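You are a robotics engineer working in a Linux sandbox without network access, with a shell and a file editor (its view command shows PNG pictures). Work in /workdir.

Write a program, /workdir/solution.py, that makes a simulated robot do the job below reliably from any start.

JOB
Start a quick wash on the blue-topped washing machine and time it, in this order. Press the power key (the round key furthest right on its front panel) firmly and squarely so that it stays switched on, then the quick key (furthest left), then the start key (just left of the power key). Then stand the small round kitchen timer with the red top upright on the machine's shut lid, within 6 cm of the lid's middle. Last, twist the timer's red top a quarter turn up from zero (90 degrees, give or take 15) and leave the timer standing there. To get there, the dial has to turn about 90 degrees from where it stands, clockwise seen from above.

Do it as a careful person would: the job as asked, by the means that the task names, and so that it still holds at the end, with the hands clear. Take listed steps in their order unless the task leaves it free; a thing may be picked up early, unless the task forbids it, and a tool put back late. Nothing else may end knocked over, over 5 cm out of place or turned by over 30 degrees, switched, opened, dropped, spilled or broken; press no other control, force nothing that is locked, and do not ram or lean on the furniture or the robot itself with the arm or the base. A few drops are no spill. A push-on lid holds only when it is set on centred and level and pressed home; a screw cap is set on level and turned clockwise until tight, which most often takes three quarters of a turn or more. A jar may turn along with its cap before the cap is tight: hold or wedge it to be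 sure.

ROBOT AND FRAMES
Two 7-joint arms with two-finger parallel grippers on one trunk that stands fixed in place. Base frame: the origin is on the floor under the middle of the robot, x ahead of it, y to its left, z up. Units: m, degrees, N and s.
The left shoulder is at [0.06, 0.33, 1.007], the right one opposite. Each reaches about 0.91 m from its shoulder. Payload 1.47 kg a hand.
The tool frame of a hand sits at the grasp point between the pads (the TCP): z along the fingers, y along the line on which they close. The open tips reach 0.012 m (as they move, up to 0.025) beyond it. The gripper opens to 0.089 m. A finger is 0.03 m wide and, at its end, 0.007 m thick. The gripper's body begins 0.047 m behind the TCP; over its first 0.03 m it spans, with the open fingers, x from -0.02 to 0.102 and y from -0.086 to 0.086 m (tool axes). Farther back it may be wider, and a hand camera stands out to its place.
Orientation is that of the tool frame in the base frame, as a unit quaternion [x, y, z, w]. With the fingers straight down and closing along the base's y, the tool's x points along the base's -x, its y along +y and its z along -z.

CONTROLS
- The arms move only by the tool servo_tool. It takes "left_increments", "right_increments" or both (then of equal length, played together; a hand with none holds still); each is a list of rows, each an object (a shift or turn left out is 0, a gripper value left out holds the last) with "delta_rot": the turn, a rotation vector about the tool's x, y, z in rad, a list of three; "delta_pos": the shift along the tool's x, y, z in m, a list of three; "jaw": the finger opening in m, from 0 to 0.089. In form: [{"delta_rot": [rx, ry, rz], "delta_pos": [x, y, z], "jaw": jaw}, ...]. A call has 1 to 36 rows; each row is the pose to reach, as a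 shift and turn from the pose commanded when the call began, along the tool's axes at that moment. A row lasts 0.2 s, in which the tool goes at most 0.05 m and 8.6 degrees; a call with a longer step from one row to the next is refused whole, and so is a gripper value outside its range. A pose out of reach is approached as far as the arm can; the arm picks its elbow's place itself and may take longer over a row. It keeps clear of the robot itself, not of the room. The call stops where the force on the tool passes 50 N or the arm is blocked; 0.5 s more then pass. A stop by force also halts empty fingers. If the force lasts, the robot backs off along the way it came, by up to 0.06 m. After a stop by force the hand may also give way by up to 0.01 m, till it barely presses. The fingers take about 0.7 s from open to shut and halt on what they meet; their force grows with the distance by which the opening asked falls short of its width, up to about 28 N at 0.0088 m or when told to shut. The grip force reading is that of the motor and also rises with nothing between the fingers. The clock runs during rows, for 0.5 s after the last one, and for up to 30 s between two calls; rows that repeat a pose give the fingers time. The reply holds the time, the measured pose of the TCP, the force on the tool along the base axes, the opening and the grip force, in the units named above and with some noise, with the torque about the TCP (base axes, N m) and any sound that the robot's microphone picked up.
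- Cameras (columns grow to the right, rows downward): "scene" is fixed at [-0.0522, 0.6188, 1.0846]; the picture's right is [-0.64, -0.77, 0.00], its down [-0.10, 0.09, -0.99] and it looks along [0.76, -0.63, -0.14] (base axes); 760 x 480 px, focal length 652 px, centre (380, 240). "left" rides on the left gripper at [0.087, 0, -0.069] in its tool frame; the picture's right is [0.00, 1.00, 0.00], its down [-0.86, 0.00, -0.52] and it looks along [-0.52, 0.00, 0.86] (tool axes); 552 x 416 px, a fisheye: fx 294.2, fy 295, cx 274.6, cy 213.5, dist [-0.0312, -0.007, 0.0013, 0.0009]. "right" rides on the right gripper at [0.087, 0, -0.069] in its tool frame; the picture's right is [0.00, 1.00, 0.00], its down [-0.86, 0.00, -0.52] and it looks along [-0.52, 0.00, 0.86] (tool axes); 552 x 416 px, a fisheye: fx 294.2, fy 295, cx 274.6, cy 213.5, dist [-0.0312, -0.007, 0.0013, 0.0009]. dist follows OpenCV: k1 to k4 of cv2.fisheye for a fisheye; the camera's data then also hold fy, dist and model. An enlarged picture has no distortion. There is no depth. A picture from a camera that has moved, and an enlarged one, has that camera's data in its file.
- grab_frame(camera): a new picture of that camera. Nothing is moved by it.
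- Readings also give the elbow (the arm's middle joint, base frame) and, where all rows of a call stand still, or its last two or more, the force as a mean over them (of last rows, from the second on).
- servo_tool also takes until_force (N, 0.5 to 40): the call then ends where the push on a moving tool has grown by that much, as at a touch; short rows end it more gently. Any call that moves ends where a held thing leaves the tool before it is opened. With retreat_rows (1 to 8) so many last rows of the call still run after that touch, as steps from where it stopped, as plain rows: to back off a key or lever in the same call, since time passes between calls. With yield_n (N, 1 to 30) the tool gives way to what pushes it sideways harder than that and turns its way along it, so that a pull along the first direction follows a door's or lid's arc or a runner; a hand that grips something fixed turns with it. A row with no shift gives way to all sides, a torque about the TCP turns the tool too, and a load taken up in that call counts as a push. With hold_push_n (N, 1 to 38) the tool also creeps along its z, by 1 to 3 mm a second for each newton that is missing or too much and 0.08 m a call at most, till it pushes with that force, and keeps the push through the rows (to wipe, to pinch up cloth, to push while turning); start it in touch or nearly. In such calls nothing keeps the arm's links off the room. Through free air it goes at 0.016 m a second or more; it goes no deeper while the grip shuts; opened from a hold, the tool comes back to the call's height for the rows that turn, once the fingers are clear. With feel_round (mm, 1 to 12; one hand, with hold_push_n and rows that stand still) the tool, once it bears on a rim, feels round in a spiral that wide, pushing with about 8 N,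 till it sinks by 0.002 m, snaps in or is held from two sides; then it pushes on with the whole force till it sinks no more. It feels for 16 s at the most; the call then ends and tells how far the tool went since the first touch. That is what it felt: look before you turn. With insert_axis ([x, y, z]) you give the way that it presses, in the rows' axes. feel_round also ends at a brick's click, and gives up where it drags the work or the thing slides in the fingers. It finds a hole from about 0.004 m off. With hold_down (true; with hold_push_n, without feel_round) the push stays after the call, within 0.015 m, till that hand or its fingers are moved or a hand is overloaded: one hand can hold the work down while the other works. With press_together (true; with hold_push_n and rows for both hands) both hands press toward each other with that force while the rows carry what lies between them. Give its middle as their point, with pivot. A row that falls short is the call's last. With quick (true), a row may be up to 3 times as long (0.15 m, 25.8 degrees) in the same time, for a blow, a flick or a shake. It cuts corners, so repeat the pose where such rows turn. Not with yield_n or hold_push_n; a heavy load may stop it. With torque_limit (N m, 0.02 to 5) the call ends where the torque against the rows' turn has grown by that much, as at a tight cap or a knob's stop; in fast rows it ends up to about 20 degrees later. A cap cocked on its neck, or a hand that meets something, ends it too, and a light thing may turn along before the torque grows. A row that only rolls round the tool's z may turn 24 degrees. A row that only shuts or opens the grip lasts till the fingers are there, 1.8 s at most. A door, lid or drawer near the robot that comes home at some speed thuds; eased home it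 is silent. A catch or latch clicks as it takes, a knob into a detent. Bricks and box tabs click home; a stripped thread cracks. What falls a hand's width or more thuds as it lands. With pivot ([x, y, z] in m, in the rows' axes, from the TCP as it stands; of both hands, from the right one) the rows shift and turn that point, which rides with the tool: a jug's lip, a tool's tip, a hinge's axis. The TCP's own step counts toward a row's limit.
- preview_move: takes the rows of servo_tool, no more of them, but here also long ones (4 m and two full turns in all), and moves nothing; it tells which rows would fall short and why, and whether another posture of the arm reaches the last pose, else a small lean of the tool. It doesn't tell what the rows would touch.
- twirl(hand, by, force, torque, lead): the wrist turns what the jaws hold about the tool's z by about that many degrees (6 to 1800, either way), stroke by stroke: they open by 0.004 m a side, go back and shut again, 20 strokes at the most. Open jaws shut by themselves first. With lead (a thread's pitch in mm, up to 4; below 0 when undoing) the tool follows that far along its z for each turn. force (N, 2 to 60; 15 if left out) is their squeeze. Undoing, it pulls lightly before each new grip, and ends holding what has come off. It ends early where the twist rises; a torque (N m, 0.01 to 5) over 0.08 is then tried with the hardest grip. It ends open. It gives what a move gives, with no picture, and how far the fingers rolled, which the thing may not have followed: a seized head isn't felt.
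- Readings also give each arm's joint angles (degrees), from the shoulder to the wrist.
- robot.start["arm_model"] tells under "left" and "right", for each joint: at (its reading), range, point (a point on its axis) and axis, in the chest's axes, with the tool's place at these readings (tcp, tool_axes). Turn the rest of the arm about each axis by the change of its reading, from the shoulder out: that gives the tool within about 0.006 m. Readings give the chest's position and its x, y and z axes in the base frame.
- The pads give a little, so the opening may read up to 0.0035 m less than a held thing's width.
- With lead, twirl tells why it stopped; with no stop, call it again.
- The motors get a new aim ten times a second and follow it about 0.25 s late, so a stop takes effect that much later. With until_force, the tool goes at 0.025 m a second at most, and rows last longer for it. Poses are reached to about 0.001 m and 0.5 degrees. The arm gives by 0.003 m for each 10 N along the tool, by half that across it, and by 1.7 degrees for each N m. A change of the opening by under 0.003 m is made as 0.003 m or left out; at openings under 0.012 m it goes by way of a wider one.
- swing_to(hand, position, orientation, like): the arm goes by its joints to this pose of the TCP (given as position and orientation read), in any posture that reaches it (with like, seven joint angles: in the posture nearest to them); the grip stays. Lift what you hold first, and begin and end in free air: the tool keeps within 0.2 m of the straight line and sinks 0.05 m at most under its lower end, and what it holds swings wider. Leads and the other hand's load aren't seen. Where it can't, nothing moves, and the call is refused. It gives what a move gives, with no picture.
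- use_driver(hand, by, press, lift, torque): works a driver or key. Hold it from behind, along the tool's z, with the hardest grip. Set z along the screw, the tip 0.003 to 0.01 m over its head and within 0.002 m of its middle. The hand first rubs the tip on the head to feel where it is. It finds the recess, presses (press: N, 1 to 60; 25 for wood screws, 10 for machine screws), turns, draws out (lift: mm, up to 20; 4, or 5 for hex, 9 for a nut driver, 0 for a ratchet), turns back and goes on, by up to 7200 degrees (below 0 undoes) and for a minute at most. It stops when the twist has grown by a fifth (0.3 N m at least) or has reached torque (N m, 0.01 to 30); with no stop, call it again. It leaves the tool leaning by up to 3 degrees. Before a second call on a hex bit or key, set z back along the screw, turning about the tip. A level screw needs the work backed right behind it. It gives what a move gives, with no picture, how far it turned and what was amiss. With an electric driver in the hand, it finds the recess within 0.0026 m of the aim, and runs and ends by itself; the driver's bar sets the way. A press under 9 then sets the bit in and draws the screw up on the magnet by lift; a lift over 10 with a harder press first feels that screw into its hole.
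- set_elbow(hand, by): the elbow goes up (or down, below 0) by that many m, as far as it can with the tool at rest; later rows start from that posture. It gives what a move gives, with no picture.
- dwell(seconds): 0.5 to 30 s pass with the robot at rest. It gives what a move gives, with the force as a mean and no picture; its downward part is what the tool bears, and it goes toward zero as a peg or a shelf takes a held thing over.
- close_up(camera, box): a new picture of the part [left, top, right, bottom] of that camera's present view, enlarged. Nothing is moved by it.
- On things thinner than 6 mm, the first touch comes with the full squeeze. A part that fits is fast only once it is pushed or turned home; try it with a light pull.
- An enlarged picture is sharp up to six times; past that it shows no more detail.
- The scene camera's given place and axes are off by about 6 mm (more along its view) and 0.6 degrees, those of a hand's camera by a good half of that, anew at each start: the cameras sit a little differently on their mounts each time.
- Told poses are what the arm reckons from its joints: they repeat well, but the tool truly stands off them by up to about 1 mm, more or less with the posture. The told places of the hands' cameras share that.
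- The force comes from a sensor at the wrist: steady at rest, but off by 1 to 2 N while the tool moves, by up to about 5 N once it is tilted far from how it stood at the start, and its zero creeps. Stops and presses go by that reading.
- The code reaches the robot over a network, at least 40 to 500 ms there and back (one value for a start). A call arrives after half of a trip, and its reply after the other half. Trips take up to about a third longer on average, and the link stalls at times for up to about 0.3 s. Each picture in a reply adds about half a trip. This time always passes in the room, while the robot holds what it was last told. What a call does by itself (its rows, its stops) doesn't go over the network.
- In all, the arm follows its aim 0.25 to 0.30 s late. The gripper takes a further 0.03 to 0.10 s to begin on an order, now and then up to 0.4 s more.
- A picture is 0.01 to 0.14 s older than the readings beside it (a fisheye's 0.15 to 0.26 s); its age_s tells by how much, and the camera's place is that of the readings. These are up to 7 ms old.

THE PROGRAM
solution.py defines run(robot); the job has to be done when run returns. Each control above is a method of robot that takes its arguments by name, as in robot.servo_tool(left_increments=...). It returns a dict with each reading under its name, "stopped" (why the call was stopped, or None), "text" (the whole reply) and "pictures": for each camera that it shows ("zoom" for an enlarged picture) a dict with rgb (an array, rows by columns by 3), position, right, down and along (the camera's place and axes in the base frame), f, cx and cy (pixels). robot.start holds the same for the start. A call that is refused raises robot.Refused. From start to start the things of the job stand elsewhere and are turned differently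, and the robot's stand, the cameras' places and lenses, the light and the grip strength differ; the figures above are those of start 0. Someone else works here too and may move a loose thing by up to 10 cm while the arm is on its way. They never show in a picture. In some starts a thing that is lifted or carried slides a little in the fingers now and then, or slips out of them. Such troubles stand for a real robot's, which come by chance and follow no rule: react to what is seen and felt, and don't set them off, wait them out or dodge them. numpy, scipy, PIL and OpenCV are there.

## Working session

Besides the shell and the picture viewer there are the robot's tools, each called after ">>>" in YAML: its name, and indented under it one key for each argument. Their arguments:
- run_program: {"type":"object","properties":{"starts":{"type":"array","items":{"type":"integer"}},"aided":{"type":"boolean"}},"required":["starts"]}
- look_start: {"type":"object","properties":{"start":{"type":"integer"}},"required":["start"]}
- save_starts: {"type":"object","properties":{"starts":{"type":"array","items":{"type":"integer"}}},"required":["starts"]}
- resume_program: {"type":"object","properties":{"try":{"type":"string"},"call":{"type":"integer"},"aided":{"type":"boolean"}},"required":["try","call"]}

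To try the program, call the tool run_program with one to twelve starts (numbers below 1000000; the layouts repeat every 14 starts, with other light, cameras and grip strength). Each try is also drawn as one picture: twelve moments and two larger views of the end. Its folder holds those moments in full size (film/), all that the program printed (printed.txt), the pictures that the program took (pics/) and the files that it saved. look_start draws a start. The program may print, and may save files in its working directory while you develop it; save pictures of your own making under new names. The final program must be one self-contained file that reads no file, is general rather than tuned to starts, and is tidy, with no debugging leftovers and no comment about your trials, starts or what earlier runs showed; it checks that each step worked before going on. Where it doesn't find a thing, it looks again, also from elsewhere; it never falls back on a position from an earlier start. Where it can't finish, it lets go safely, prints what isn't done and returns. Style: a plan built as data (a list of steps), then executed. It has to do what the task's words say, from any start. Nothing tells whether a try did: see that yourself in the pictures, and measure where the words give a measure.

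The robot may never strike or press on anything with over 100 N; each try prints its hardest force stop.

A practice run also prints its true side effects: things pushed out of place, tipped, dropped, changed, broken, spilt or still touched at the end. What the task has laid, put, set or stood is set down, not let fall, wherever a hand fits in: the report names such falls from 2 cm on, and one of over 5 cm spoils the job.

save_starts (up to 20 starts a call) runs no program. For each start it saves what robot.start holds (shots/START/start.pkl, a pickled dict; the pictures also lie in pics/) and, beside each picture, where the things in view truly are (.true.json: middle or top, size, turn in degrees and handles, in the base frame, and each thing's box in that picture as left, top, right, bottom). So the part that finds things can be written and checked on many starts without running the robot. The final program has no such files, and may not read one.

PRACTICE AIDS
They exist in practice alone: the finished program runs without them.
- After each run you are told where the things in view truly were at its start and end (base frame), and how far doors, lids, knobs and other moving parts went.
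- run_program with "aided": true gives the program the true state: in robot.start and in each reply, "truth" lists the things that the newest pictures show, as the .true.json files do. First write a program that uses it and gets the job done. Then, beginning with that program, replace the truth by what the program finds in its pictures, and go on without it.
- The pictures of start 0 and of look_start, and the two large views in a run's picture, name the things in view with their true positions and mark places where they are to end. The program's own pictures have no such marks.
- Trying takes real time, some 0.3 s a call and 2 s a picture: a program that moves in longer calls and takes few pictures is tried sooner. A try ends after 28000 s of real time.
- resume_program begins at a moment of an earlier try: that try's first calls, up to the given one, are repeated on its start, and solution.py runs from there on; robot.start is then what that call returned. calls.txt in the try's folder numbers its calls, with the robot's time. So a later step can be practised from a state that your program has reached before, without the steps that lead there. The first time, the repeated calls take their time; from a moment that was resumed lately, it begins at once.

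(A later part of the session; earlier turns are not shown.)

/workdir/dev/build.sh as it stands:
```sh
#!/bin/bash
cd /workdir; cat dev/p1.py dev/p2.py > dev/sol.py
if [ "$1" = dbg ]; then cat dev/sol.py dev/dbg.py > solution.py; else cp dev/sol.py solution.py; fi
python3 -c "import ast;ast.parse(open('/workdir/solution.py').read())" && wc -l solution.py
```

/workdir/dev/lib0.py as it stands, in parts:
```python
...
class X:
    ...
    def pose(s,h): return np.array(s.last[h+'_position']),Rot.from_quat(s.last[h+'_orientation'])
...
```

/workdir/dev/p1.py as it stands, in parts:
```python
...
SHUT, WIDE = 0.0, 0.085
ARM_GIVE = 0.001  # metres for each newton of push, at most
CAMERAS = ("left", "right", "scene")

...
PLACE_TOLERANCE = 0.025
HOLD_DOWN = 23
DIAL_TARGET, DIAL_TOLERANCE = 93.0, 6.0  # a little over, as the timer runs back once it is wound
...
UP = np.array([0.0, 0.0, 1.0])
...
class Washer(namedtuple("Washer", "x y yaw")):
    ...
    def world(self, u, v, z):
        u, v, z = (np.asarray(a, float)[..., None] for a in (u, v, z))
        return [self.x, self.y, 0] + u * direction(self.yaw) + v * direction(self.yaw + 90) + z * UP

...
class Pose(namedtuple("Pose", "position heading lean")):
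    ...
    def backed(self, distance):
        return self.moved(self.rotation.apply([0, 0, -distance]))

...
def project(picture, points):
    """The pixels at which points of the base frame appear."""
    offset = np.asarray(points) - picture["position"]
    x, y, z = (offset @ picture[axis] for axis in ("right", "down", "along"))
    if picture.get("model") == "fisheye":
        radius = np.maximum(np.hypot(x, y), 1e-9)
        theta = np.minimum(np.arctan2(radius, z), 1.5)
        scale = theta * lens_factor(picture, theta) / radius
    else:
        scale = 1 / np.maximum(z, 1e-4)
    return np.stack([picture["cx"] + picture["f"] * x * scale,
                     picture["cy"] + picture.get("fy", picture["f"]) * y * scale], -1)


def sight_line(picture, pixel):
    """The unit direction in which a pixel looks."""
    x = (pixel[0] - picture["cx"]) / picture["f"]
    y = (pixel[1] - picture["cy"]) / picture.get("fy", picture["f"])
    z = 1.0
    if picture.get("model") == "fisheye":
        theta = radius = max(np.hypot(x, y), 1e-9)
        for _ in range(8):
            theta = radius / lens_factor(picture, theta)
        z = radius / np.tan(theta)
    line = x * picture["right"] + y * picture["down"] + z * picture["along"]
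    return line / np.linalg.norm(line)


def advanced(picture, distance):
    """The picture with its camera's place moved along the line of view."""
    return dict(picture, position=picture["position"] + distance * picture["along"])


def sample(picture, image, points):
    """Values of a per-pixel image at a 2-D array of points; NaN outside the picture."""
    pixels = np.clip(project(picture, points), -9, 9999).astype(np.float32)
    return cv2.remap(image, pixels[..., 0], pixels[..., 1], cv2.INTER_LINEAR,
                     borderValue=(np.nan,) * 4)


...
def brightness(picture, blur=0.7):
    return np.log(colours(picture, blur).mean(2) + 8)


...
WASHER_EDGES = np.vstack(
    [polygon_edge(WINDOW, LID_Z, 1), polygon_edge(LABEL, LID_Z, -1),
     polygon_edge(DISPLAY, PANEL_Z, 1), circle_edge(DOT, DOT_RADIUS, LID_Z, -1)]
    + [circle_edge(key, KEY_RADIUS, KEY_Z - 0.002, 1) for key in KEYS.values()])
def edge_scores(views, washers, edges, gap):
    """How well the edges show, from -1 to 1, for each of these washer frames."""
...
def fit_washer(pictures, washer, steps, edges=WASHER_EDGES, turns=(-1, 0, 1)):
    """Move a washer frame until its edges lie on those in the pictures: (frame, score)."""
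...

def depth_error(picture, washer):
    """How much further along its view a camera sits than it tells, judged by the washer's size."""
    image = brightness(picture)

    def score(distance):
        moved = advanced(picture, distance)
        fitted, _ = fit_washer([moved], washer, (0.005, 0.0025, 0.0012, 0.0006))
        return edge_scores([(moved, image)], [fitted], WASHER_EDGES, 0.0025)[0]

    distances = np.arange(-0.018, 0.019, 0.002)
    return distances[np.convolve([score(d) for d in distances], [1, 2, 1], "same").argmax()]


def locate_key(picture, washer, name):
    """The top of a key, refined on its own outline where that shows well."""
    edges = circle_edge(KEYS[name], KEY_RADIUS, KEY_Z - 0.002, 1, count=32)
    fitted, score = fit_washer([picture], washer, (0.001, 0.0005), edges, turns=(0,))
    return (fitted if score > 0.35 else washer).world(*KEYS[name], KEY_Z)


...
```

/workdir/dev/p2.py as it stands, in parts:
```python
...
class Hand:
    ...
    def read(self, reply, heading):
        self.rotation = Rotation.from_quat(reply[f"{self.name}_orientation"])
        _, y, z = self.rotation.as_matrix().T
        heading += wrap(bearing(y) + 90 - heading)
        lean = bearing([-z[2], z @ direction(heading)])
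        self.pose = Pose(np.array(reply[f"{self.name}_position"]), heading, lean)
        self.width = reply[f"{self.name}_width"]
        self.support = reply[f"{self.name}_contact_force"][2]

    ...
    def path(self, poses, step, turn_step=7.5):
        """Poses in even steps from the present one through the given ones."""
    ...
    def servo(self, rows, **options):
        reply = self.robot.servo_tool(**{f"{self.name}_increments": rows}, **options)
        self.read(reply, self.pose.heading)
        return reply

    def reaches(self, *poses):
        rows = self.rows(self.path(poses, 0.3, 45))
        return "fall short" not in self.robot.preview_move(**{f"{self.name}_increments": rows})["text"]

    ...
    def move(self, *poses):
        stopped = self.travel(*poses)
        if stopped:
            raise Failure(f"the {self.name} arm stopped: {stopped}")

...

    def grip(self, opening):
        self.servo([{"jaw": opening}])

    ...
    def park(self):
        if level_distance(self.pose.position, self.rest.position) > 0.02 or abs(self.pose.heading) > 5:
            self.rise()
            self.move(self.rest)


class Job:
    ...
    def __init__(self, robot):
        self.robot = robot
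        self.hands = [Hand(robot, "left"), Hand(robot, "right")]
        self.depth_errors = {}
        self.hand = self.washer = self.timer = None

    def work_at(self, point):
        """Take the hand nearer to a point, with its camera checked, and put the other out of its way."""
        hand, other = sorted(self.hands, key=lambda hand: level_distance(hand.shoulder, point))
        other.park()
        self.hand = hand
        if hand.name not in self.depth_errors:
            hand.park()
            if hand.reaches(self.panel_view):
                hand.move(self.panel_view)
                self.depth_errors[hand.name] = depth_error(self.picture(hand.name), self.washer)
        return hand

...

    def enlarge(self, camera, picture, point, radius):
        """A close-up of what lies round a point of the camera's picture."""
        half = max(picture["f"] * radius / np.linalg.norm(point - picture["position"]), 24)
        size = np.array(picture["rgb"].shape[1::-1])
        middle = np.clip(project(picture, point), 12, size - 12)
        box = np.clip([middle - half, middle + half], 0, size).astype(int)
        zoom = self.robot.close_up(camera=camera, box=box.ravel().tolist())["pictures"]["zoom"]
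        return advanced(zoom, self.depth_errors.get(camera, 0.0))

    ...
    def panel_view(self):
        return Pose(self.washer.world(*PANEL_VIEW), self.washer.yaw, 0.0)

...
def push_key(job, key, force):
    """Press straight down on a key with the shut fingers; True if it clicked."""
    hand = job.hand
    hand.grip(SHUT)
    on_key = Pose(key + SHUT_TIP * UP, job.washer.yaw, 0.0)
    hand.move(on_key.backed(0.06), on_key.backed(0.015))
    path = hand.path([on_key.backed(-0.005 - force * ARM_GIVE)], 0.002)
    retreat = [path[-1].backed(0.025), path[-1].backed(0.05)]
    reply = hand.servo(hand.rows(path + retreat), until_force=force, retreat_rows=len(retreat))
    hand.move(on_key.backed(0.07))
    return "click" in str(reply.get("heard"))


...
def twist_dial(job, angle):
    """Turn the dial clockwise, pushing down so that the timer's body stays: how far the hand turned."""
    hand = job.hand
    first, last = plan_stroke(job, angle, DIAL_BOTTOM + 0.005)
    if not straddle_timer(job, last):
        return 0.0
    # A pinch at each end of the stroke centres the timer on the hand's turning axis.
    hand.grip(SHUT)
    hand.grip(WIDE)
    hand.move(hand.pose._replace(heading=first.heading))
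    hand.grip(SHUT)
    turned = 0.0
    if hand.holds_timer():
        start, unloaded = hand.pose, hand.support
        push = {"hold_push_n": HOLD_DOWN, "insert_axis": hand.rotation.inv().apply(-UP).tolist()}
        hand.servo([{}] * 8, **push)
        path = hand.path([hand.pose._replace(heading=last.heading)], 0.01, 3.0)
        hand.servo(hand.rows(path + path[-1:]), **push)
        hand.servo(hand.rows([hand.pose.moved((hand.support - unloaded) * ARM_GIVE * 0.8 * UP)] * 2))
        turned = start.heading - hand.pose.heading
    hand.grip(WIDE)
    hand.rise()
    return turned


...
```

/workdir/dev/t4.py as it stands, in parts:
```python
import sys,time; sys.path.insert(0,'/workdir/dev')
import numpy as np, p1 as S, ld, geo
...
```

View /workdir/runs/010_start3/film.png

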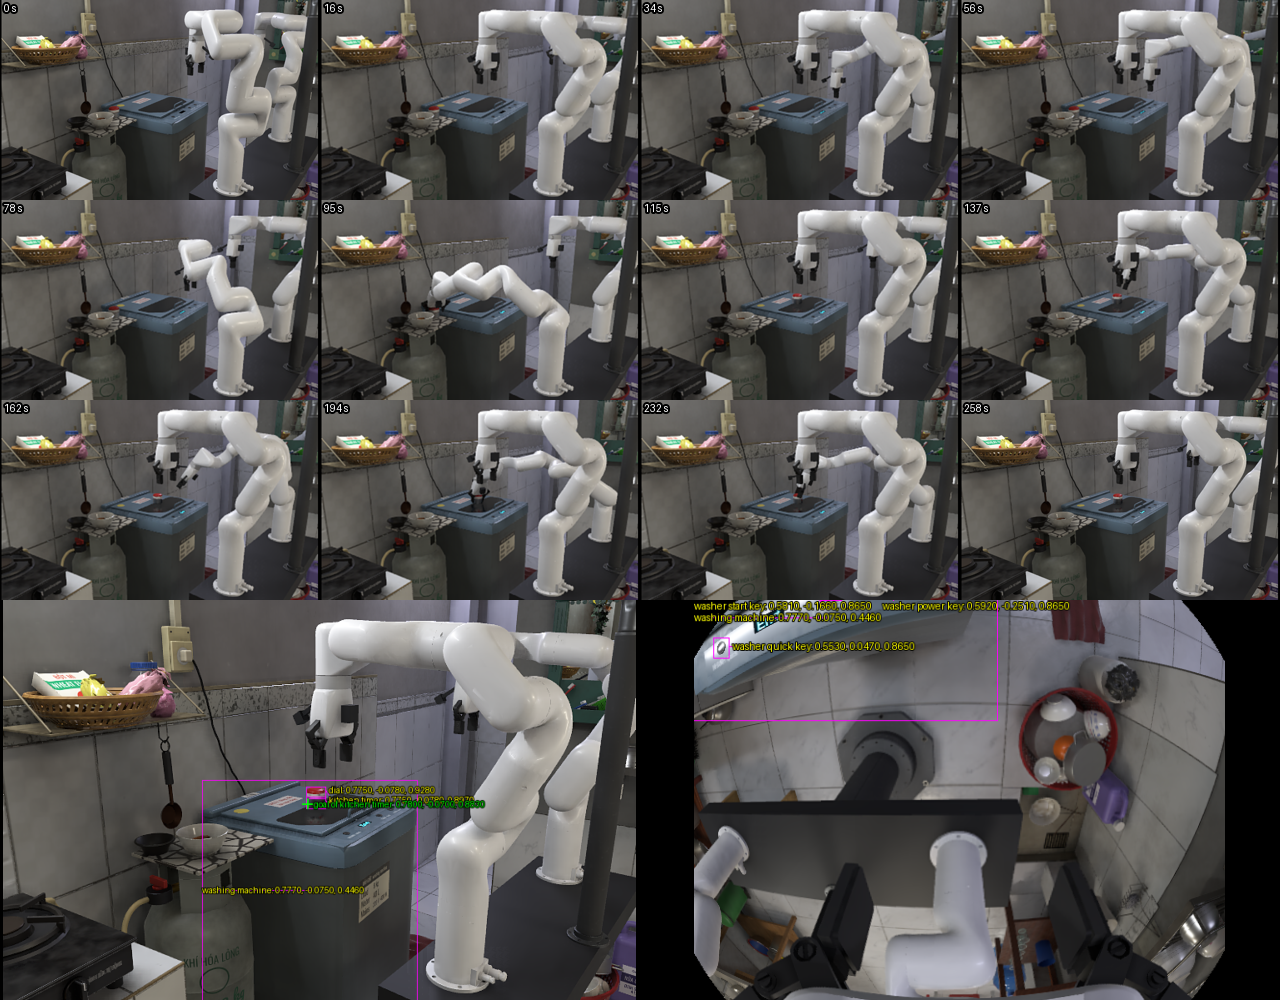

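```bash
cd /workdir; cat > dev/ed.py <<'E'
class F:
    def __init__(f,n): f.p='/workdir/dev/'+n; f.s=open(f.p).read()
    def rep(f,a,b):
        assert f.s.count(a)==1,(f.s.count(a),a); f.s=f.s.replace(a,b); f.w()
    def between(f,a,b,new):
        i=f.s.index(a); j=f.s.index(b,i); f.s=f.s[:i]+new+f.s[j:]; f.w()
    def w(f): open(f.p,'w').write(f.s)
E
python3 - <<'E'
import sys; sys.path.insert(0,'/workdir/dev')
from ed import F
f=F('p1.py')
f.between('def advanced(','def sample(','''def camera_axes(picture):
    return np.column_stack([picture[axis] for axis in ("right", "down", "along")])


def remounted(picture, shift):
    """The picture with its camera's place shifted along the camera's own axes."""
    return dict(picture, position=picture["position"] + camera_axes(picture) @ shift)


''')
f.rep('''    offset = np.asarray(points) - picture["position"]
    x, y, z = (offset @ picture[axis] for axis in ("right", "down", "along"))
''','''    x, y, z = np.moveaxis((points - picture["position"]) @ camera_axes(picture), -1, 0)
''')
f.rep('''    line = x * picture["right"] + y * picture["down"] + z * picture["along"]
''','''    line = camera_axes(picture) @ [x, y, z]
''')
f.between('def depth_error(','def locate_key(','''def washer_from_camera(picture, washer):
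    """The way from a camera to the washer's origin, with the distance judged by the washer's size."""
    image, ways, scores = brightness(picture), [], []
    for depth in np.arange(-0.020, 0.021, 0.002):
        moved = remounted(picture, (0, 0, depth))
        fitted, _ = fit_washer([moved], washer, (0.006, 0.003, 0.0012, 0.0006))
        ways.append(fitted.world(0, 0, 0) - moved["position"])
        scores.append(edge_scores([(moved, image)], [fitted], WASHER_EDGES, 0.0025)[0])
    return np.average(ways, 0, np.exp(np.array(scores) / 0.02)), max(scores)


def mount_error(pictures, washer):
    """How far a hand's camera sits off its told place, from pictures of the washer at several headings."""
    rows, sides = [np.eye(3, 5) * 0.1], [np.zeros(3)]
    for picture in pictures:
        way, score = washer_from_camera(picture, washer)
        weight = max(score - 0.2, 0.001) * 3
        rows.append(weight * np.hstack([camera_axes(picture), -np.eye(3, 2)]))
        sides.append(-weight * (picture["position"] + way))
    return np.linalg.lstsq(np.vstack(rows), np.concatenate(sides), rcond=None)[0][:3]


''')
f.rep('''ARM_GIVE = 0.001  # metres for each newton of push, at most
''','''ARM_GIVE = np.array([0.00025, 0.00025, 0.00065])  # metres for each newton, at the least
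''')
f.rep('HOLD_DOWN = 23','HOLD_DOWN = 19.0')
f=F('p2.py')
f.rep('''self.support = reply[f"{self.name}_contact_force"][2]''','''self.force = np.array(reply[f"{self.name}_contact_force"])''')
f.rep('''    def grip(self, opening):''','''    def bear(self, force):
        """Lean into what is held, or ease off it, until the wrist reads this force."""
        for _ in range(4):
            if np.linalg.norm(self.force - force) > 2:
                self.servo(self.rows([self.pose.moved((self.force - force) * ARM_GIVE)] * 3))

    def grip(self, opening):''')
f.rep('self.depth_errors = {}','self.mount_errors = {}')
f.between('        if hand.name not in self.depth_errors:','    def enlarge(','''        if hand.name not in self.mount_errors:
            hand.park()
            views = [self.panel_view._replace(heading=self.washer.yaw + turn) for turn in (-55, 55, 0)]
            if hand.reaches(*views):
                pictures = []
                for view in views:
                    hand.move(view)
                    pictures.append(self.picture(hand.name))
                self.mount_errors[hand.name] = mount_error(pictures, self.washer)
        return hand

    def picture(self, camera):
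        picture = self.robot.grab_frame(camera=camera)["pictures"][camera]
        return remounted(picture, self.mount_errors.get(camera, np.zeros(3)))

''')
f.rep('return advanced(zoom, self.depth_errors.get(camera, 0.0))','return remounted(zoom, self.mount_errors.get(camera, np.zeros(3)))')
f.rep('on_key.backed(-0.005 - force * ARM_GIVE)','on_key.backed(-0.005 - 0.001 * force)')
f.between('        start, unloaded = hand.pose, hand.support','        turned = start.heading','''        start, unloaded = hand.pose, hand.force
        hand.bear(unloaded + HOLD_DOWN * UP)
        hand.servo(hand.rows(hand.path([hand.pose._replace(heading=last.heading)], 0.01, 4.0)))
        hand.bear(unloaded)
''')
f.rep('DIAL_BOTTOM + 0.005)','DIAL_BOTTOM + 0.007)')
f=F('dbg.py')
f.rep('depth_error','mount_error washer_from_camera')
E
dev/build.sh dbg
```

```text
971 solution.py
```

>>> run_program:
  starts: [3,2,5,6]
  aided: true

```text
start 3: the program ran to its end; ended at 237 s after 152 calls; force stops 0; side effects: none; picture: runs/011_start3/film.png
truly, at the start (base frame, m): washer power key middle [0.592, -0.251, 0.865], slid to -0.0 (shut 0.0, open 0.002); washer quick key middle [0.553, 0.047, 0.865], slid to -0.0 (shut 0.0, open 0.002); washer start key middle [0.581, -0.166, 0.865], slid to -0.0 (shut 0.0, open 0.002); kitchen timer middle [0.842, 0.244, 0.87], turned 56.0 degrees; washing machine middle [0.777, -0.075, 0.446], turned -83.0 degrees; dial middle [0.842, 0.244, 0.901], turned to 0.0 degrees (shut 0.0, open 355.0)
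truly, at the end (base frame, m): washer power key middle [0.592, -0.251, 0.865], slid to -0.0 (shut 0.0, open 0.002); washer quick key middle [0.553, 0.047, 0.865], slid to -0.0 (shut 0.0, open 0.002); washer start key middle [0.581, -0.166, 0.865], slid to -0.0 (shut 0.0, open 0.002); kitchen timer middle [0.782, -0.079, 0.897], turned -39.0 degrees; washing machine middle [0.777, -0.075, 0.446], turned -83.0 degrees; dial middle [0.782, -0.079, 0.928], turned to 88.1 degrees (shut 0.0, open 355.0)
truly, parts that move: washer power key slides from 0 (shut) to 2 (open) mm: -0 at the start, -0 to -0 on the way, -0 at the end; washer quick key slides from 0 (shut) to 2 (open) mm: -0 at the start, -0 to -0 on the way, -0 at the end; washer start key slides from 0 (shut) to 2 (open) mm: -0 at the start, -0 to -0 on the way, -0 at the end; dial turns from 0 (shut) to 355 (open) degrees: 0 at the start, 0 to 89.9 on the way, 88.1 at the end; washer lid turns from 0 (shut) to 92 (open) degrees: -0 at the start, -0 to -0 on the way, -0 at the end; gas regulator tap turns from 0 (shut) to 90 (open) degrees: 90 at the start, 90 to 90 on the way, 90 at the end; washer drum turns from 0 (shut) to 360 (open) degrees: 1151.8 at the start, 1151.8 to 1151.8 on the way, 1151.8 at the end
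1 t202.5 r n15   at[0.7832, -0.0775, 0.9449] F[-0.4, -0.2, 0.3] T-0.02 w0.0844/0.0 q[-7, 57, 41, 54, -10, 56, -50] 
  #132 t204.6 r n1 0.0  at[0.7832, -0.0778, 0.9451] F[-0.7, -0.3, 0.4] T-0.02 w0.0614/27.9 q[-7, 57, 41, 55, -10, 56, -50] 
  #133 t206.0 r n3   at[0.7837, -0.0776, 0.9453] F[-3.4, -2.0, 13.1] T0.07 w0.0614/27.5 q[-7, 57, 41, 55, -10, 55, -50] 
  #134 t207.5 r n3   at[0.7839, -0.0776, 0.9453] F[-3.6, -1.9, 15.9] T0.02 w0.0614/27.8 q[-7, 57, 41, 55, -10, 55, -50] 
  #135 t209.0 r n3   at[0.7839, -0.0777, 0.9452] F[-0.6, 0.2, 17.8] T-0.06 w0.0614/27.7 q[-7, 57, 41, 56, -10, 54, -50] 
  #136 t214.7 r n24   at[0.7843, -0.0768, 0.9429] F[-0.2, -1.1, 15.4] T0.16 w0.0614/26.6 q[31, 51, -10, 55, -22, 56, 63] 
  #137 t216.2 r n3   at[0.7836, -0.0775, 0.9429] F[-0.2, -0.2, 6.2] T0.05 w0.0614/27.0 q[31, 51, -10, 55, -21, 56, 62] 
  #138 t217.6 r n3   at[0.7831, -0.0778, 0.9431] F[-0.3, -0.4, 3.3] T0.05 w0.0614/27.4 q[31, 52, -10, 54, -21, 57, 62] 
  #139 t219.1 r n3   at[0.7827, -0.0783, 0.9432] F[-0.9, -0.7, 2.8] T0.04 w0.0614/26.7 q[30, 51, -10, 54, -21, 57, 62] 
  #140 t220.6 r n3   at[0.7824, -0.0784, 0.9434] F[0.6, -0.2, 1.7] T0.05 w0.0614/26.7 q[30, 51, -10, 55, -21, 56, 62] 
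  #141 t222.3 r n1 0.085  at[0.7824, -0.0785, 0.9433] F[-0.5, -0.5, 0.4] T0.05 w0.0847/0.1 q[30, 51, -10, 56, -21, 56, 62] 
  #142 t224.0 r n4   at[0.7545, -0.0635, 0.9952] F[-0.1, -0.7, 0.4] T0.05 w0.0847/0.0 q[33, 44, -10, 58, -21, 61, 62] 
 twist_dial(,94.259) -> 93.907 
  #144 t227.0 r n9   at[0.695, -0.2104, 0.9949] F[-0.4, -0.3, 0.7] T0.01 w0.0847/0.0 q[-2, 13, 13, 111, 8, 22, -16] 
 sight_timer -> S([0.782, -0.0789, 0.8782],0.15) TRUE [0.782, -0.079, 0.88] ptr 231.0 tilt 0 dial 89.0 err [ 0.   0.1 -1.8]
 pointer_bearing(S([0.782, -0.0789, 0.8782],0.15)) -> 231.000 
 numeral_bearing(S([0.782, -0.0789, 0.8782],0.15)) -> 22.412 
 read_dial -> (231.000,208.588) TRUE [0.782, -0.079, 0.88] ptr 231.0 tilt 0 dial 89.0
  #148 t230.6 r n6   at[0.7049, -0.1058, 0.9947] F[-0.4, -0.3, 0.3] T0.0 w0.0847/0.1 q[11, 20, 8, 102, -6, 24, 4] 
  #149 t231.6 r n1 0.085  at[0.7048, -0.1057, 0.9946] F[-0.3, -0.2, 0.3] T0.0 w0.0847/0.1 q[11, 20, 8, 102, -6, 24, 4] 
 sight_timer -> S([0.7816, -0.0797, 0.8802],0.40) TRUE [0.782, -0.079, 0.88] ptr 231.0 tilt 0 dial 88.5 err [-0.4 -0.7  0.2]
the dial stands at 89 degrees
done: wind the timer a quarter turn
  #152 t236.6 r n15   at[0.3795, -0.3291, 1.1482] F[-0.3, -0.3, 0.4] T0.01 w0.0847/0.1 q[0, -28, 0, 114, 0, 94, 0] 
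done: take the hands clear

start 2: the program ran to its end; ended at 220 s after 163 calls; force stops 0; side effects: none; picture: runs/011_start2/film.png
truly, at the start (base frame, m): washer power key middle [0.277, -0.561, 0.865], slid to -0.0 (shut 0.0, open 0.002); washer quick key middle [0.46, -0.323, 0.865], slid to -0.0 (shut 0.0, open 0.002); washer start key middle [0.329, -0.493, 0.865], slid to -0.0 (shut 0.0, open 0.002); kitchen timer middle [0.855, -0.397, 0.87], turned 136.0 degrees; washing machine middle [0.532, -0.567, 0.446], turned -128.0 degrees; dial middle [0.855, -0.397, 0.901], turned to 0.0 degrees (shut 0.0, open 355.0); washer lid middle [0.55, -0.581, 0.873], turned to -0.0 degrees (shut 0.0, open 92.0)
truly, at the end (base frame, m): washer power key middle [0.277, -0.561, 0.865], slid to -0.0 (shut 0.0, open 0.002); washer quick key middle [0.46, -0.323, 0.865], slid to -0.0 (shut 0.0, open 0.002); washer start key middle [0.329, -0.493, 0.865], slid to -0.0 (shut 0.0, open 0.002); kitchen timer middle [0.533, -0.568, 0.897], turned -161.0 degrees; washing machine middle [0.532, -0.567, 0.446], turned -128.0 degrees; dial middle [0.533, -0.568, 0.928], turned to 90.3 degrees (shut 0.0, open 355.0); washer lid middle [0.55, -0.581, 0.873], turned to -0.0 degrees (shut 0.0, open 92.0)
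truly, parts that move: washer power key slides from 0 (shut) to 2 (open) mm: -0 at the start, -0 to -0 on the way, -0 at the end; washer quick key slides from 0 (shut) to 2 (open) mm: -0 at the start, -0 to -0 on the way, -0 at the end; washer start key slides from 0 (shut) to 2 (open) mm: -0 at the start, -0 to -0 on the way, -0 at the end; dial turns from 0 (shut) to 355 (open) degrees: 0 at the start, 0 to 91.7 on the way, 90.3 at the end; washer lid turns from 0 (shut) to 92 (open) degrees: -0 at the start, -0 to -0 on the way, -0 at the end; washer drum turns from 0 (shut) to 360 (open) degrees: 1104.7 at the start, 1104.7 to 1104.7 on the way, 1104.7 at the end
/0.1 q[-87, 31, 73, 104, -32, 68, 27] 
 sight_timer -> S([0.5343, -0.5655, 0.8803],0.37) TRUE [0.534, -0.568, 0.88] ptr 110.0 tilt 0 dial 82.4 err [0.3 2.5 0.3]
 straddle_timer(,([0.535, -0.566, 0.94],-31.526,0.000)) -> True 
  #144 t197.1 r n1 0.0  at[0.5338, -0.5658, 0.94] F[0.4, 0.1, -0.1] T0.0 w0.0615/21.0 q[-87, 31, 73, 104, -32, 68, 27] 
  #145 t198.3 r n1 0.085  at[0.5338, -0.5658, 0.94] F[-0.3, -0.1, 0.2] T0.0 w0.0852/0.0 q[-87, 31, 73, 104, -32, 68, 27] 
  #146 t199.8 r n4   at[0.5338, -0.5658, 0.94] F[0.2, -0.3, 0.3] T-0.01 w0.0852/0.1 q[-88, 33, 74, 104, -34, 69, 18] 
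  #147 t201.8 r n1 0.0  at[0.5338, -0.5658, 0.94] F[0.1, -0.1, 0.0] T0.0 w0.0615/21.2 q[-88, 32, 74, 104, -34, 69, 18] 
  #148 t203.1 r n3   at[0.5359, -0.5663, 0.9392] F[-4.7, 0.0, 19.5] T0.06 w0.0615/21.3 q[-88, 33, 75, 104, -35, 69, 19] 
  #149 t204.6 r n3   at[0.536, -0.5663, 0.9389] F[-1.3, 0.1, 19.1] T0.03 w0.0615/20.7 q[-88, 33, 75, 105, -35, 69, 19] 
  #150 t206.0 r n3   at[0.5361, -0.5659, 0.9388] F[-1.0, 0.4, 17.5] T0.16 w0.0615/21.0 q[-87, 31, 73, 105, -33, 67, 27] 
  #151 t207.3 r n3   at[0.533, -0.5654, 0.9388] F[0.7, -0.3, 0.0] T0.01 w0.0615/21.1 q[-88, 31, 73, 105, -32, 68, 27] 
  #152 t208.5 r n1 0.085  at[0.5331, -0.5654, 0.9387] F[0.2, 0.1, -0.1] T0.0 w0.0852/0.1 q[-87, 31, 72, 104, -32, 69, 27] 
  #153 t210.1 r n4   at[0.5325, -0.5655, 0.9953] F[0.2, -0.2, -0.1] T0.0 w0.0852/0.1 q[-89, 29, 77, 99, -28, 76, 25] 
 twist_dial(,10.150) -> 10.005 
  #155 t212.5 r n7   at[0.4626, -0.4234, 0.9947] F[0.8, -0.9, 1.2] T0.02 w0.0852/0.2 q[-149, 41, 142, 152, -59, 41, 58] 
 sight_timer -> S([0.5342, -0.5659, 0.8805],0.27) TRUE [0.533, -0.568, 0.88] ptr 109.0 tilt 0 dial 91.0 err [1.2 2.1 0.5]
 pointer_bearing(S([0.5342, -0.5659, 0.8805],0.27)) -> 109.000 
 numeral_bearing(S([0.5342, -0.5659, 0.8805],0.27)) -> 18.156 
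 read_dial -> (109.000,90.844) TRUE [0.533, -0.568, 0.88] ptr 109.0 tilt 0 dial 91.0
  #159 t215.7 r n6   at[0.4612, -0.5298, 0.9946] F[0.9, -0.9, 1.7] T0.02 w0.0852/0.2 q[-151, 41, 127, 146, -61, 37, 43] 
  #160 t216.8 r n1 0.085  at[0.4613, -0.5296, 0.9946] F[1.0, -0.9, 1.4] T0.02 w0.0852/0.1 q[-151, 41, 127, 146, -61, 37, 43] 
 sight_timer -> S([0.5339, -0.5658, 0.8808],0.23) TRUE [0.533, -0.568, 0.88] ptr 109.0 tilt 0 dial 90.6 err [0.9 2.2 0.8]
the dial stands at 91 degrees
done: wind the timer a quarter turn
  #163 t220.3 r n10   at[0.3796, -0.3301, 1.148] F[0.2, -0.3, -0.3] T-0.01 w0.0852/0.0 q[-129, 37, 148, 113, -19, 98, 22] 
done: take the hands clear

start 5: the program ran to its end; ended at 318 s after 240 calls; force stops 0; side effects: none; picture: runs/011_start5/film.png
truly, at the start (base frame, m): washer power key middle [0.542, -0.251, 0.865], slid to -0.0 (shut 0.0, open 0.002); washer quick key middle [0.503, 0.047, 0.865], slid to -0.0 (shut 0.0, open 0.002); washer start key middle [0.531, -0.166, 0.865], slid to -0.0 (shut 0.0, open 0.002); kitchen timer middle [0.711, 0.256, 0.87], turned 138.0 degrees; washing machine middle [0.727, -0.075, 0.446], turned -83.0 degrees; dial middle [0.711, 0.256, 0.901], turned to 0.0 degrees (shut 0.0, open 355.0)
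truly, at the end (base frame, m): washer power key middle [0.542, -0.251, 0.865], slid to -0.0 (shut 0.0, open 0.002); washer quick key middle [0.503, 0.047, 0.865], slid to -0.0 (shut 0.0, open 0.002); washer start key middle [0.531, -0.166, 0.865], slid to -0.0 (shut 0.0, open 0.002); kitchen timer middle [0.731, -0.078, 0.897], turned -125.0 degrees; washing machine middle [0.727, -0.075, 0.446], turned -83.0 degrees; dial middle [0.731, -0.078, 0.928], turned to 87.4 degrees (shut 0.0, open 355.0)
truly, parts that move: washer power key slides from 0 (shut) to 2 (open) mm: -0 at the start, -0 to -0 on the way, -0 at the end; washer quick key slides from 0 (shut) to 2 (open) mm: -0 at the start, -0 to -0 on the way, -0 at the end; washer start key slides from 0 (shut) to 2 (open) mm: -0 at the start, -0 to -0 on the way, -0 at the end; dial turns from 0 (shut) to 355 (open) degrees: 0 at the start, 0 to 89.2 on the way, 87.4 at the end; washer lid turns from 0 (shut) to 92 (open) degrees: -0 at the start, -0 to -0 on the way, -0 at the end; washer drum turns from 0 (shut) to 360 (open) degrees: 1230.4 at the start, 1230.4 to 1230.4 on the way, 1230.4 at the end
19, 66, 4, 58, -51] 
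  #219 t286.1 r n1 0.0  at[0.7333, -0.0785, 0.9446] F[0.1, -0.6, 0.4] T0.0 w0.0616/20.1 q[4, 43, 19, 66, 4, 58, -51] 
  #220 t287.4 r n3   at[0.734, -0.0784, 0.9444] F[-3.5, -1.7, 12.7] T0.01 w0.0616/20.2 q[4, 43, 20, 67, 4, 57, -51] 
  #221 t288.8 r n3   at[0.7339, -0.0783, 0.944] F[-1.6, -0.9, 16.1] T-0.03 w0.0616/20.1 q[4, 43, 20, 68, 4, 56, -51] 
  #222 t290.1 r n3   at[0.734, -0.0783, 0.9415] F[-1.6, -0.9, 16.1] T-0.03 w0.0612/19.9 q[4, 43, 20, 67, 4, 56, -51] 
  #223 t291.5 r n3   at[0.7343, -0.0784, 0.9407] F[-1.5, -1.4, 16.9] T-0.04 w0.0612/20.1 q[4, 43, 20, 68, 4, 56, -51] 
  #224 t296.9 r n23   at[0.7339, -0.0782, 0.9381] F[-1.6, -1.6, 14.8] T0.08 w0.0612/19.5 q[35, 42, -16, 68, -8, 56, 53] 
  #225 t298.3 r n3   at[0.7327, -0.0787, 0.9381] F[0.6, 0.4, 5.1] T0.01 w0.0612/19.8 q[35, 43, -16, 68, -8, 56, 53] 
  #226 t299.6 r n3   at[0.7325, -0.0787, 0.9382] F[0.7, 0.3, 3.3] T0.01 w0.0612/19.3 q[35, 43, -16, 68, -8, 57, 53] 
  #227 t301.0 r n3   at[0.732, -0.0786, 0.9384] F[0.4, -1.4, 2.9] T-0.04 w0.0612/19.6 q[35, 43, -16, 68, -7, 57, 53] 
  #228 t303.1 r n3   at[0.732, -0.0783, 0.9398] F[-0.4, -0.2, 0.3] T0.01 w0.0612/20.2 q[35, 43, -16, 67, -7, 58, 53] 
  #229 t305.1 r n1 0.085  at[0.7322, -0.079, 0.9387] F[-0.1, -0.2, 0.2] T0.01 w0.0847/0.1 q[35, 43, -16, 67, -7, 57, 53] 
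  #230 t306.7 r n4   at[0.7108, -0.0691, 0.9953] F[-0.4, 0.1, 0.2] T0.0 w0.0847/0.1 q[37, 37, -16, 67, -8, 63, 53] 
 twist_dial(,91.762) -> 91.437 
  #232 t309.5 r n9   at[0.5805, -0.0346, 0.9953] F[0.0, -0.4, 1.0] T0.02 w0.0847/0.1 q[39, 4, -9, 122, -15, 20, 22] 
 sight_timer -> S([0.7325, -0.0802, 0.8773],0.25) TRUE [0.731, -0.078, 0.88] ptr 145.0 tilt 0 dial 88.2 err [ 1.5 -2.2 -2.7]
 pointer_bearing(S([0.7325, -0.0802, 0.8773],0.25)) -> 145.000 
 numeral_bearing(S([0.7325, -0.0802, 0.8773],0.25)) -> -2.515 
 read_dial -> (145.000,147.515) TRUE [0.731, -0.078, 0.88] ptr 145.0 tilt 0 dial 88.2
  #236 t312.5 r n6   at[0.6558, -0.1084, 0.9943] F[0.0, -0.2, 0.9] T0.01 w0.0847/0.0 q[28, 11, -8, 114, 4, 20, -3] 
  #237 t313.5 r n1 0.085  at[0.6558, -0.1083, 0.9944] F[-0.1, 0.0, 1.1] T0.0 w0.0847/0.0 q[28, 11, -8, 114, 4, 20, -3] 
 sight_timer -> S([0.731, -0.0795, 0.8794],0.33) TRUE [0.731, -0.078, 0.88] ptr 145.0 tilt 0 dial 87.8 err [-0.  -1.5 -0.6]
the dial stands at 88 degrees
done: wind the timer a quarter turn
  #240 t317.9 r n14   at[0.3796, -0.3296, 1.1459] F[-0.4, 0.1, -0.4] T0.01 w0.0847/0.0 q[22, -30, -15, 114, -7, 95, 9] 
done: take the hands clear

start 6: the program ran to its end; ended at 200 s after 129 calls; force stops 0; side effects: none; picture: runs/011_start6/film.png
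truly, at the start (base frame, m): washer power key middle [0.542, -0.251, 0.865], slid to -0.0 (shut 0.0, open 0.002); washer quick key middle [0.503, 0.047, 0.865], slid to -0.0 (shut 0.0, open 0.002); washer start key middle [0.531, -0.166, 0.865], slid to -0.0 (shut 0.0, open 0.002); kitchen timer middle [0.738, 0.272, 0.87], turned 92.0 degrees; washing machine middle [0.727, -0.075, 0.446], turned -83.0 degrees; dial middle [0.738, 0.272, 0.901], turned to 0.0 degrees (shut 0.0, open 355.0)
truly, at the end (base frame, m): washer power key middle [0.542, -0.251, 0.865], slid to -0.0 (shut 0.0, open 0.002); washer quick key middle [0.503, 0.047, 0.865], slid to -0.0 (shut 0.0, open 0.002); washer start key middle [0.531, -0.166, 0.865], slid to -0.0 (shut 0.0, open 0.002); kitchen timer middle [0.729, -0.074, 0.897], turned 5.0 degrees; washing machine middle [0.727, -0.075, 0.446], turned -83.0 degrees; dial middle [0.729, -0.074, 0.928], turned to 91.3 degrees (shut 0.0, open 355.0); fried fish piece middle [0.695, 0.398, 0.884], turned -90.0 degrees; leftovers bowl middle [0.717, 0.397, 0.885], turned -87.0 degrees; fried fish piece middle [0.718, 0.398, 0.873], turned -91.0 degrees; prawn cracker packet middle [0.752, 0.524, 1.281], turned -165.0 degrees; fried fish piece middle [0.737, 0.398, 0.885], turned -92.0 degrees
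truly, parts that move: washer power key slides from 0 (shut) to 2 (open) mm: -0 at the start, -0 to -0 on the way, -0 at the end; washer quick key slides from 0 (shut) to 2 (open) mm: -0 at the start, -0 to -0 on the way, -0 at the end; washer start key slides from 0 (shut) to 2 (open) mm: -0 at the start, -0 to -0 on the way, -0 at the end; dial turns from 0 (shut) to 355 (open) degrees: 0 at the start, 0 to 93 on the way, 91.3 at the end; washer lid turns from 0 (shut) to 92 (open) degrees: -0 at the start, -0 to -0 on the way, -0 at the end; washer drum turns from 0 (shut) to 360 (open) degrees: 1056.2 at the start, 1056.2 to 1056.2 on the way, 1056.2 at the end
5, 58, -48] 
  #108 t167.8 r n1 0.0  at[0.7309, -0.0744, 0.9444] F[0.0, -0.2, 0.0] T-0.01 w0.0612/21.4 q[-3, 46, 31, 66, -5, 58, -48] 
  #109 t169.2 r n3   at[0.7315, -0.0735, 0.9443] F[-2.5, -2.0, 13.3] T0.03 w0.0612/21.6 q[-3, 45, 31, 67, -5, 57, -48] 
  #110 t170.7 r n3   at[0.7317, -0.0734, 0.9441] F[-1.5, -1.3, 16.7] T0.04 w0.0612/21.3 q[-3, 45, 31, 68, -5, 56, -49] 
  #111 t172.1 r n3   at[0.7318, -0.0734, 0.944] F[-3.3, -1.9, 18.4] T0.02 w0.0612/22.2 q[-3, 45, 31, 68, -5, 56, -49] 
  #112 t173.5 r n3   at[0.7318, -0.0735, 0.9439] F[-0.3, -1.2, 17.8] T0.01 w0.0612/21.8 q[-3, 45, 32, 68, -5, 56, -49] 
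  #113 t179.1 r n24   at[0.7313, -0.0724, 0.943] F[0.0, 0.1, 16.7] T-0.01 w0.0612/22.3 q[30, 42, -6, 67, -16, 57, 58] 
  #114 t180.5 r n3   at[0.7302, -0.0728, 0.9429] F[0.5, 0.5, 5.4] T-0.01 w0.0612/22.3 q[30, 42, -6, 67, -16, 58, 58] 
  #115 t181.9 r n3   at[0.7299, -0.0729, 0.9431] F[0.8, 1.0, 2.6] T-0.02 w0.0612/21.8 q[30, 42, -6, 67, -16, 58, 58] 
  #116 t183.3 r n3   at[0.7296, -0.0731, 0.9432] F[-0.3, 0.9, 2.3] T0.01 w0.0612/21.8 q[30, 42, -6, 66, -16, 59, 58] 
  #117 t184.7 r n3   at[0.729, -0.0739, 0.9433] F[-0.5, 0.3, 0.7] T-0.02 w0.0612/22.7 q[29, 42, -6, 67, -16, 58, 58] 
  #118 t186.1 r n1 0.085  at[0.729, -0.0738, 0.9432] F[-0.4, 0.5, -0.1] T-0.01 w0.0848/0.2 q[29, 42, -6, 67, -16, 58, 58] 
  #119 t187.7 r n4   at[0.7104, -0.0643, 0.9952] F[-0.5, 0.4, -0.5] T0.01 w0.0848/0.0 q[31, 37, -5, 66, -16, 64, 58] 
 twist_dial(,93.659) -> 93.627 
  #121 t190.6 r n9   at[0.7496, -0.2115, 0.9948] F[-0.3, 0.4, -0.1] T-0.02 w0.0848/0.0 q[-4, 23, 14, 97, 4, 26, -16] 
 sight_timer -> S([0.7287, -0.074, 0.8792],0.14) TRUE [0.729, -0.074, 0.88] ptr 275.0 tilt 0 dial 92.1 err [-0.3 -0.  -0.8]
 pointer_bearing(S([0.7287, -0.074, 0.8792],0.14)) -> 275.000 
 numeral_bearing(S([0.7287, -0.074, 0.8792],0.14)) -> 3.203 
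 read_dial -> (275.000,271.797) TRUE [0.729, -0.074, 0.88] ptr 275.0 tilt 0 dial 92.1
  #125 t193.9 r n7   at[0.6521, -0.1031, 0.9946] F[-0.5, 0.2, -0.2] T-0.02 w0.0848/0.0 q[9, 11, 12, 114, -6, 20, 4] 
  #126 t194.9 r n1 0.085  at[0.6526, -0.1033, 0.995] F[-0.2, 0.2, -0.2] T-0.02 w0.0848/0.0 q[9, 11, 12, 114, -5, 20, 4] 
 sight_timer -> S([0.7292, -0.074, 0.8793],0.30) TRUE [0.729, -0.074, 0.88] ptr 275.0 tilt 0 dial 91.7 err [ 0.2 -0.  -0.7]
the dial stands at 92 degrees
done: wind the timer a quarter turn
  #129 t199.5 r n14   at[0.3794, -0.3304, 1.1473] F[-0.4, 0.3, -0.5] T0.0 w0.0848/0.1 q[0, -28, 0, 114, 0, 94, 0] 
done: take the hands clear
```

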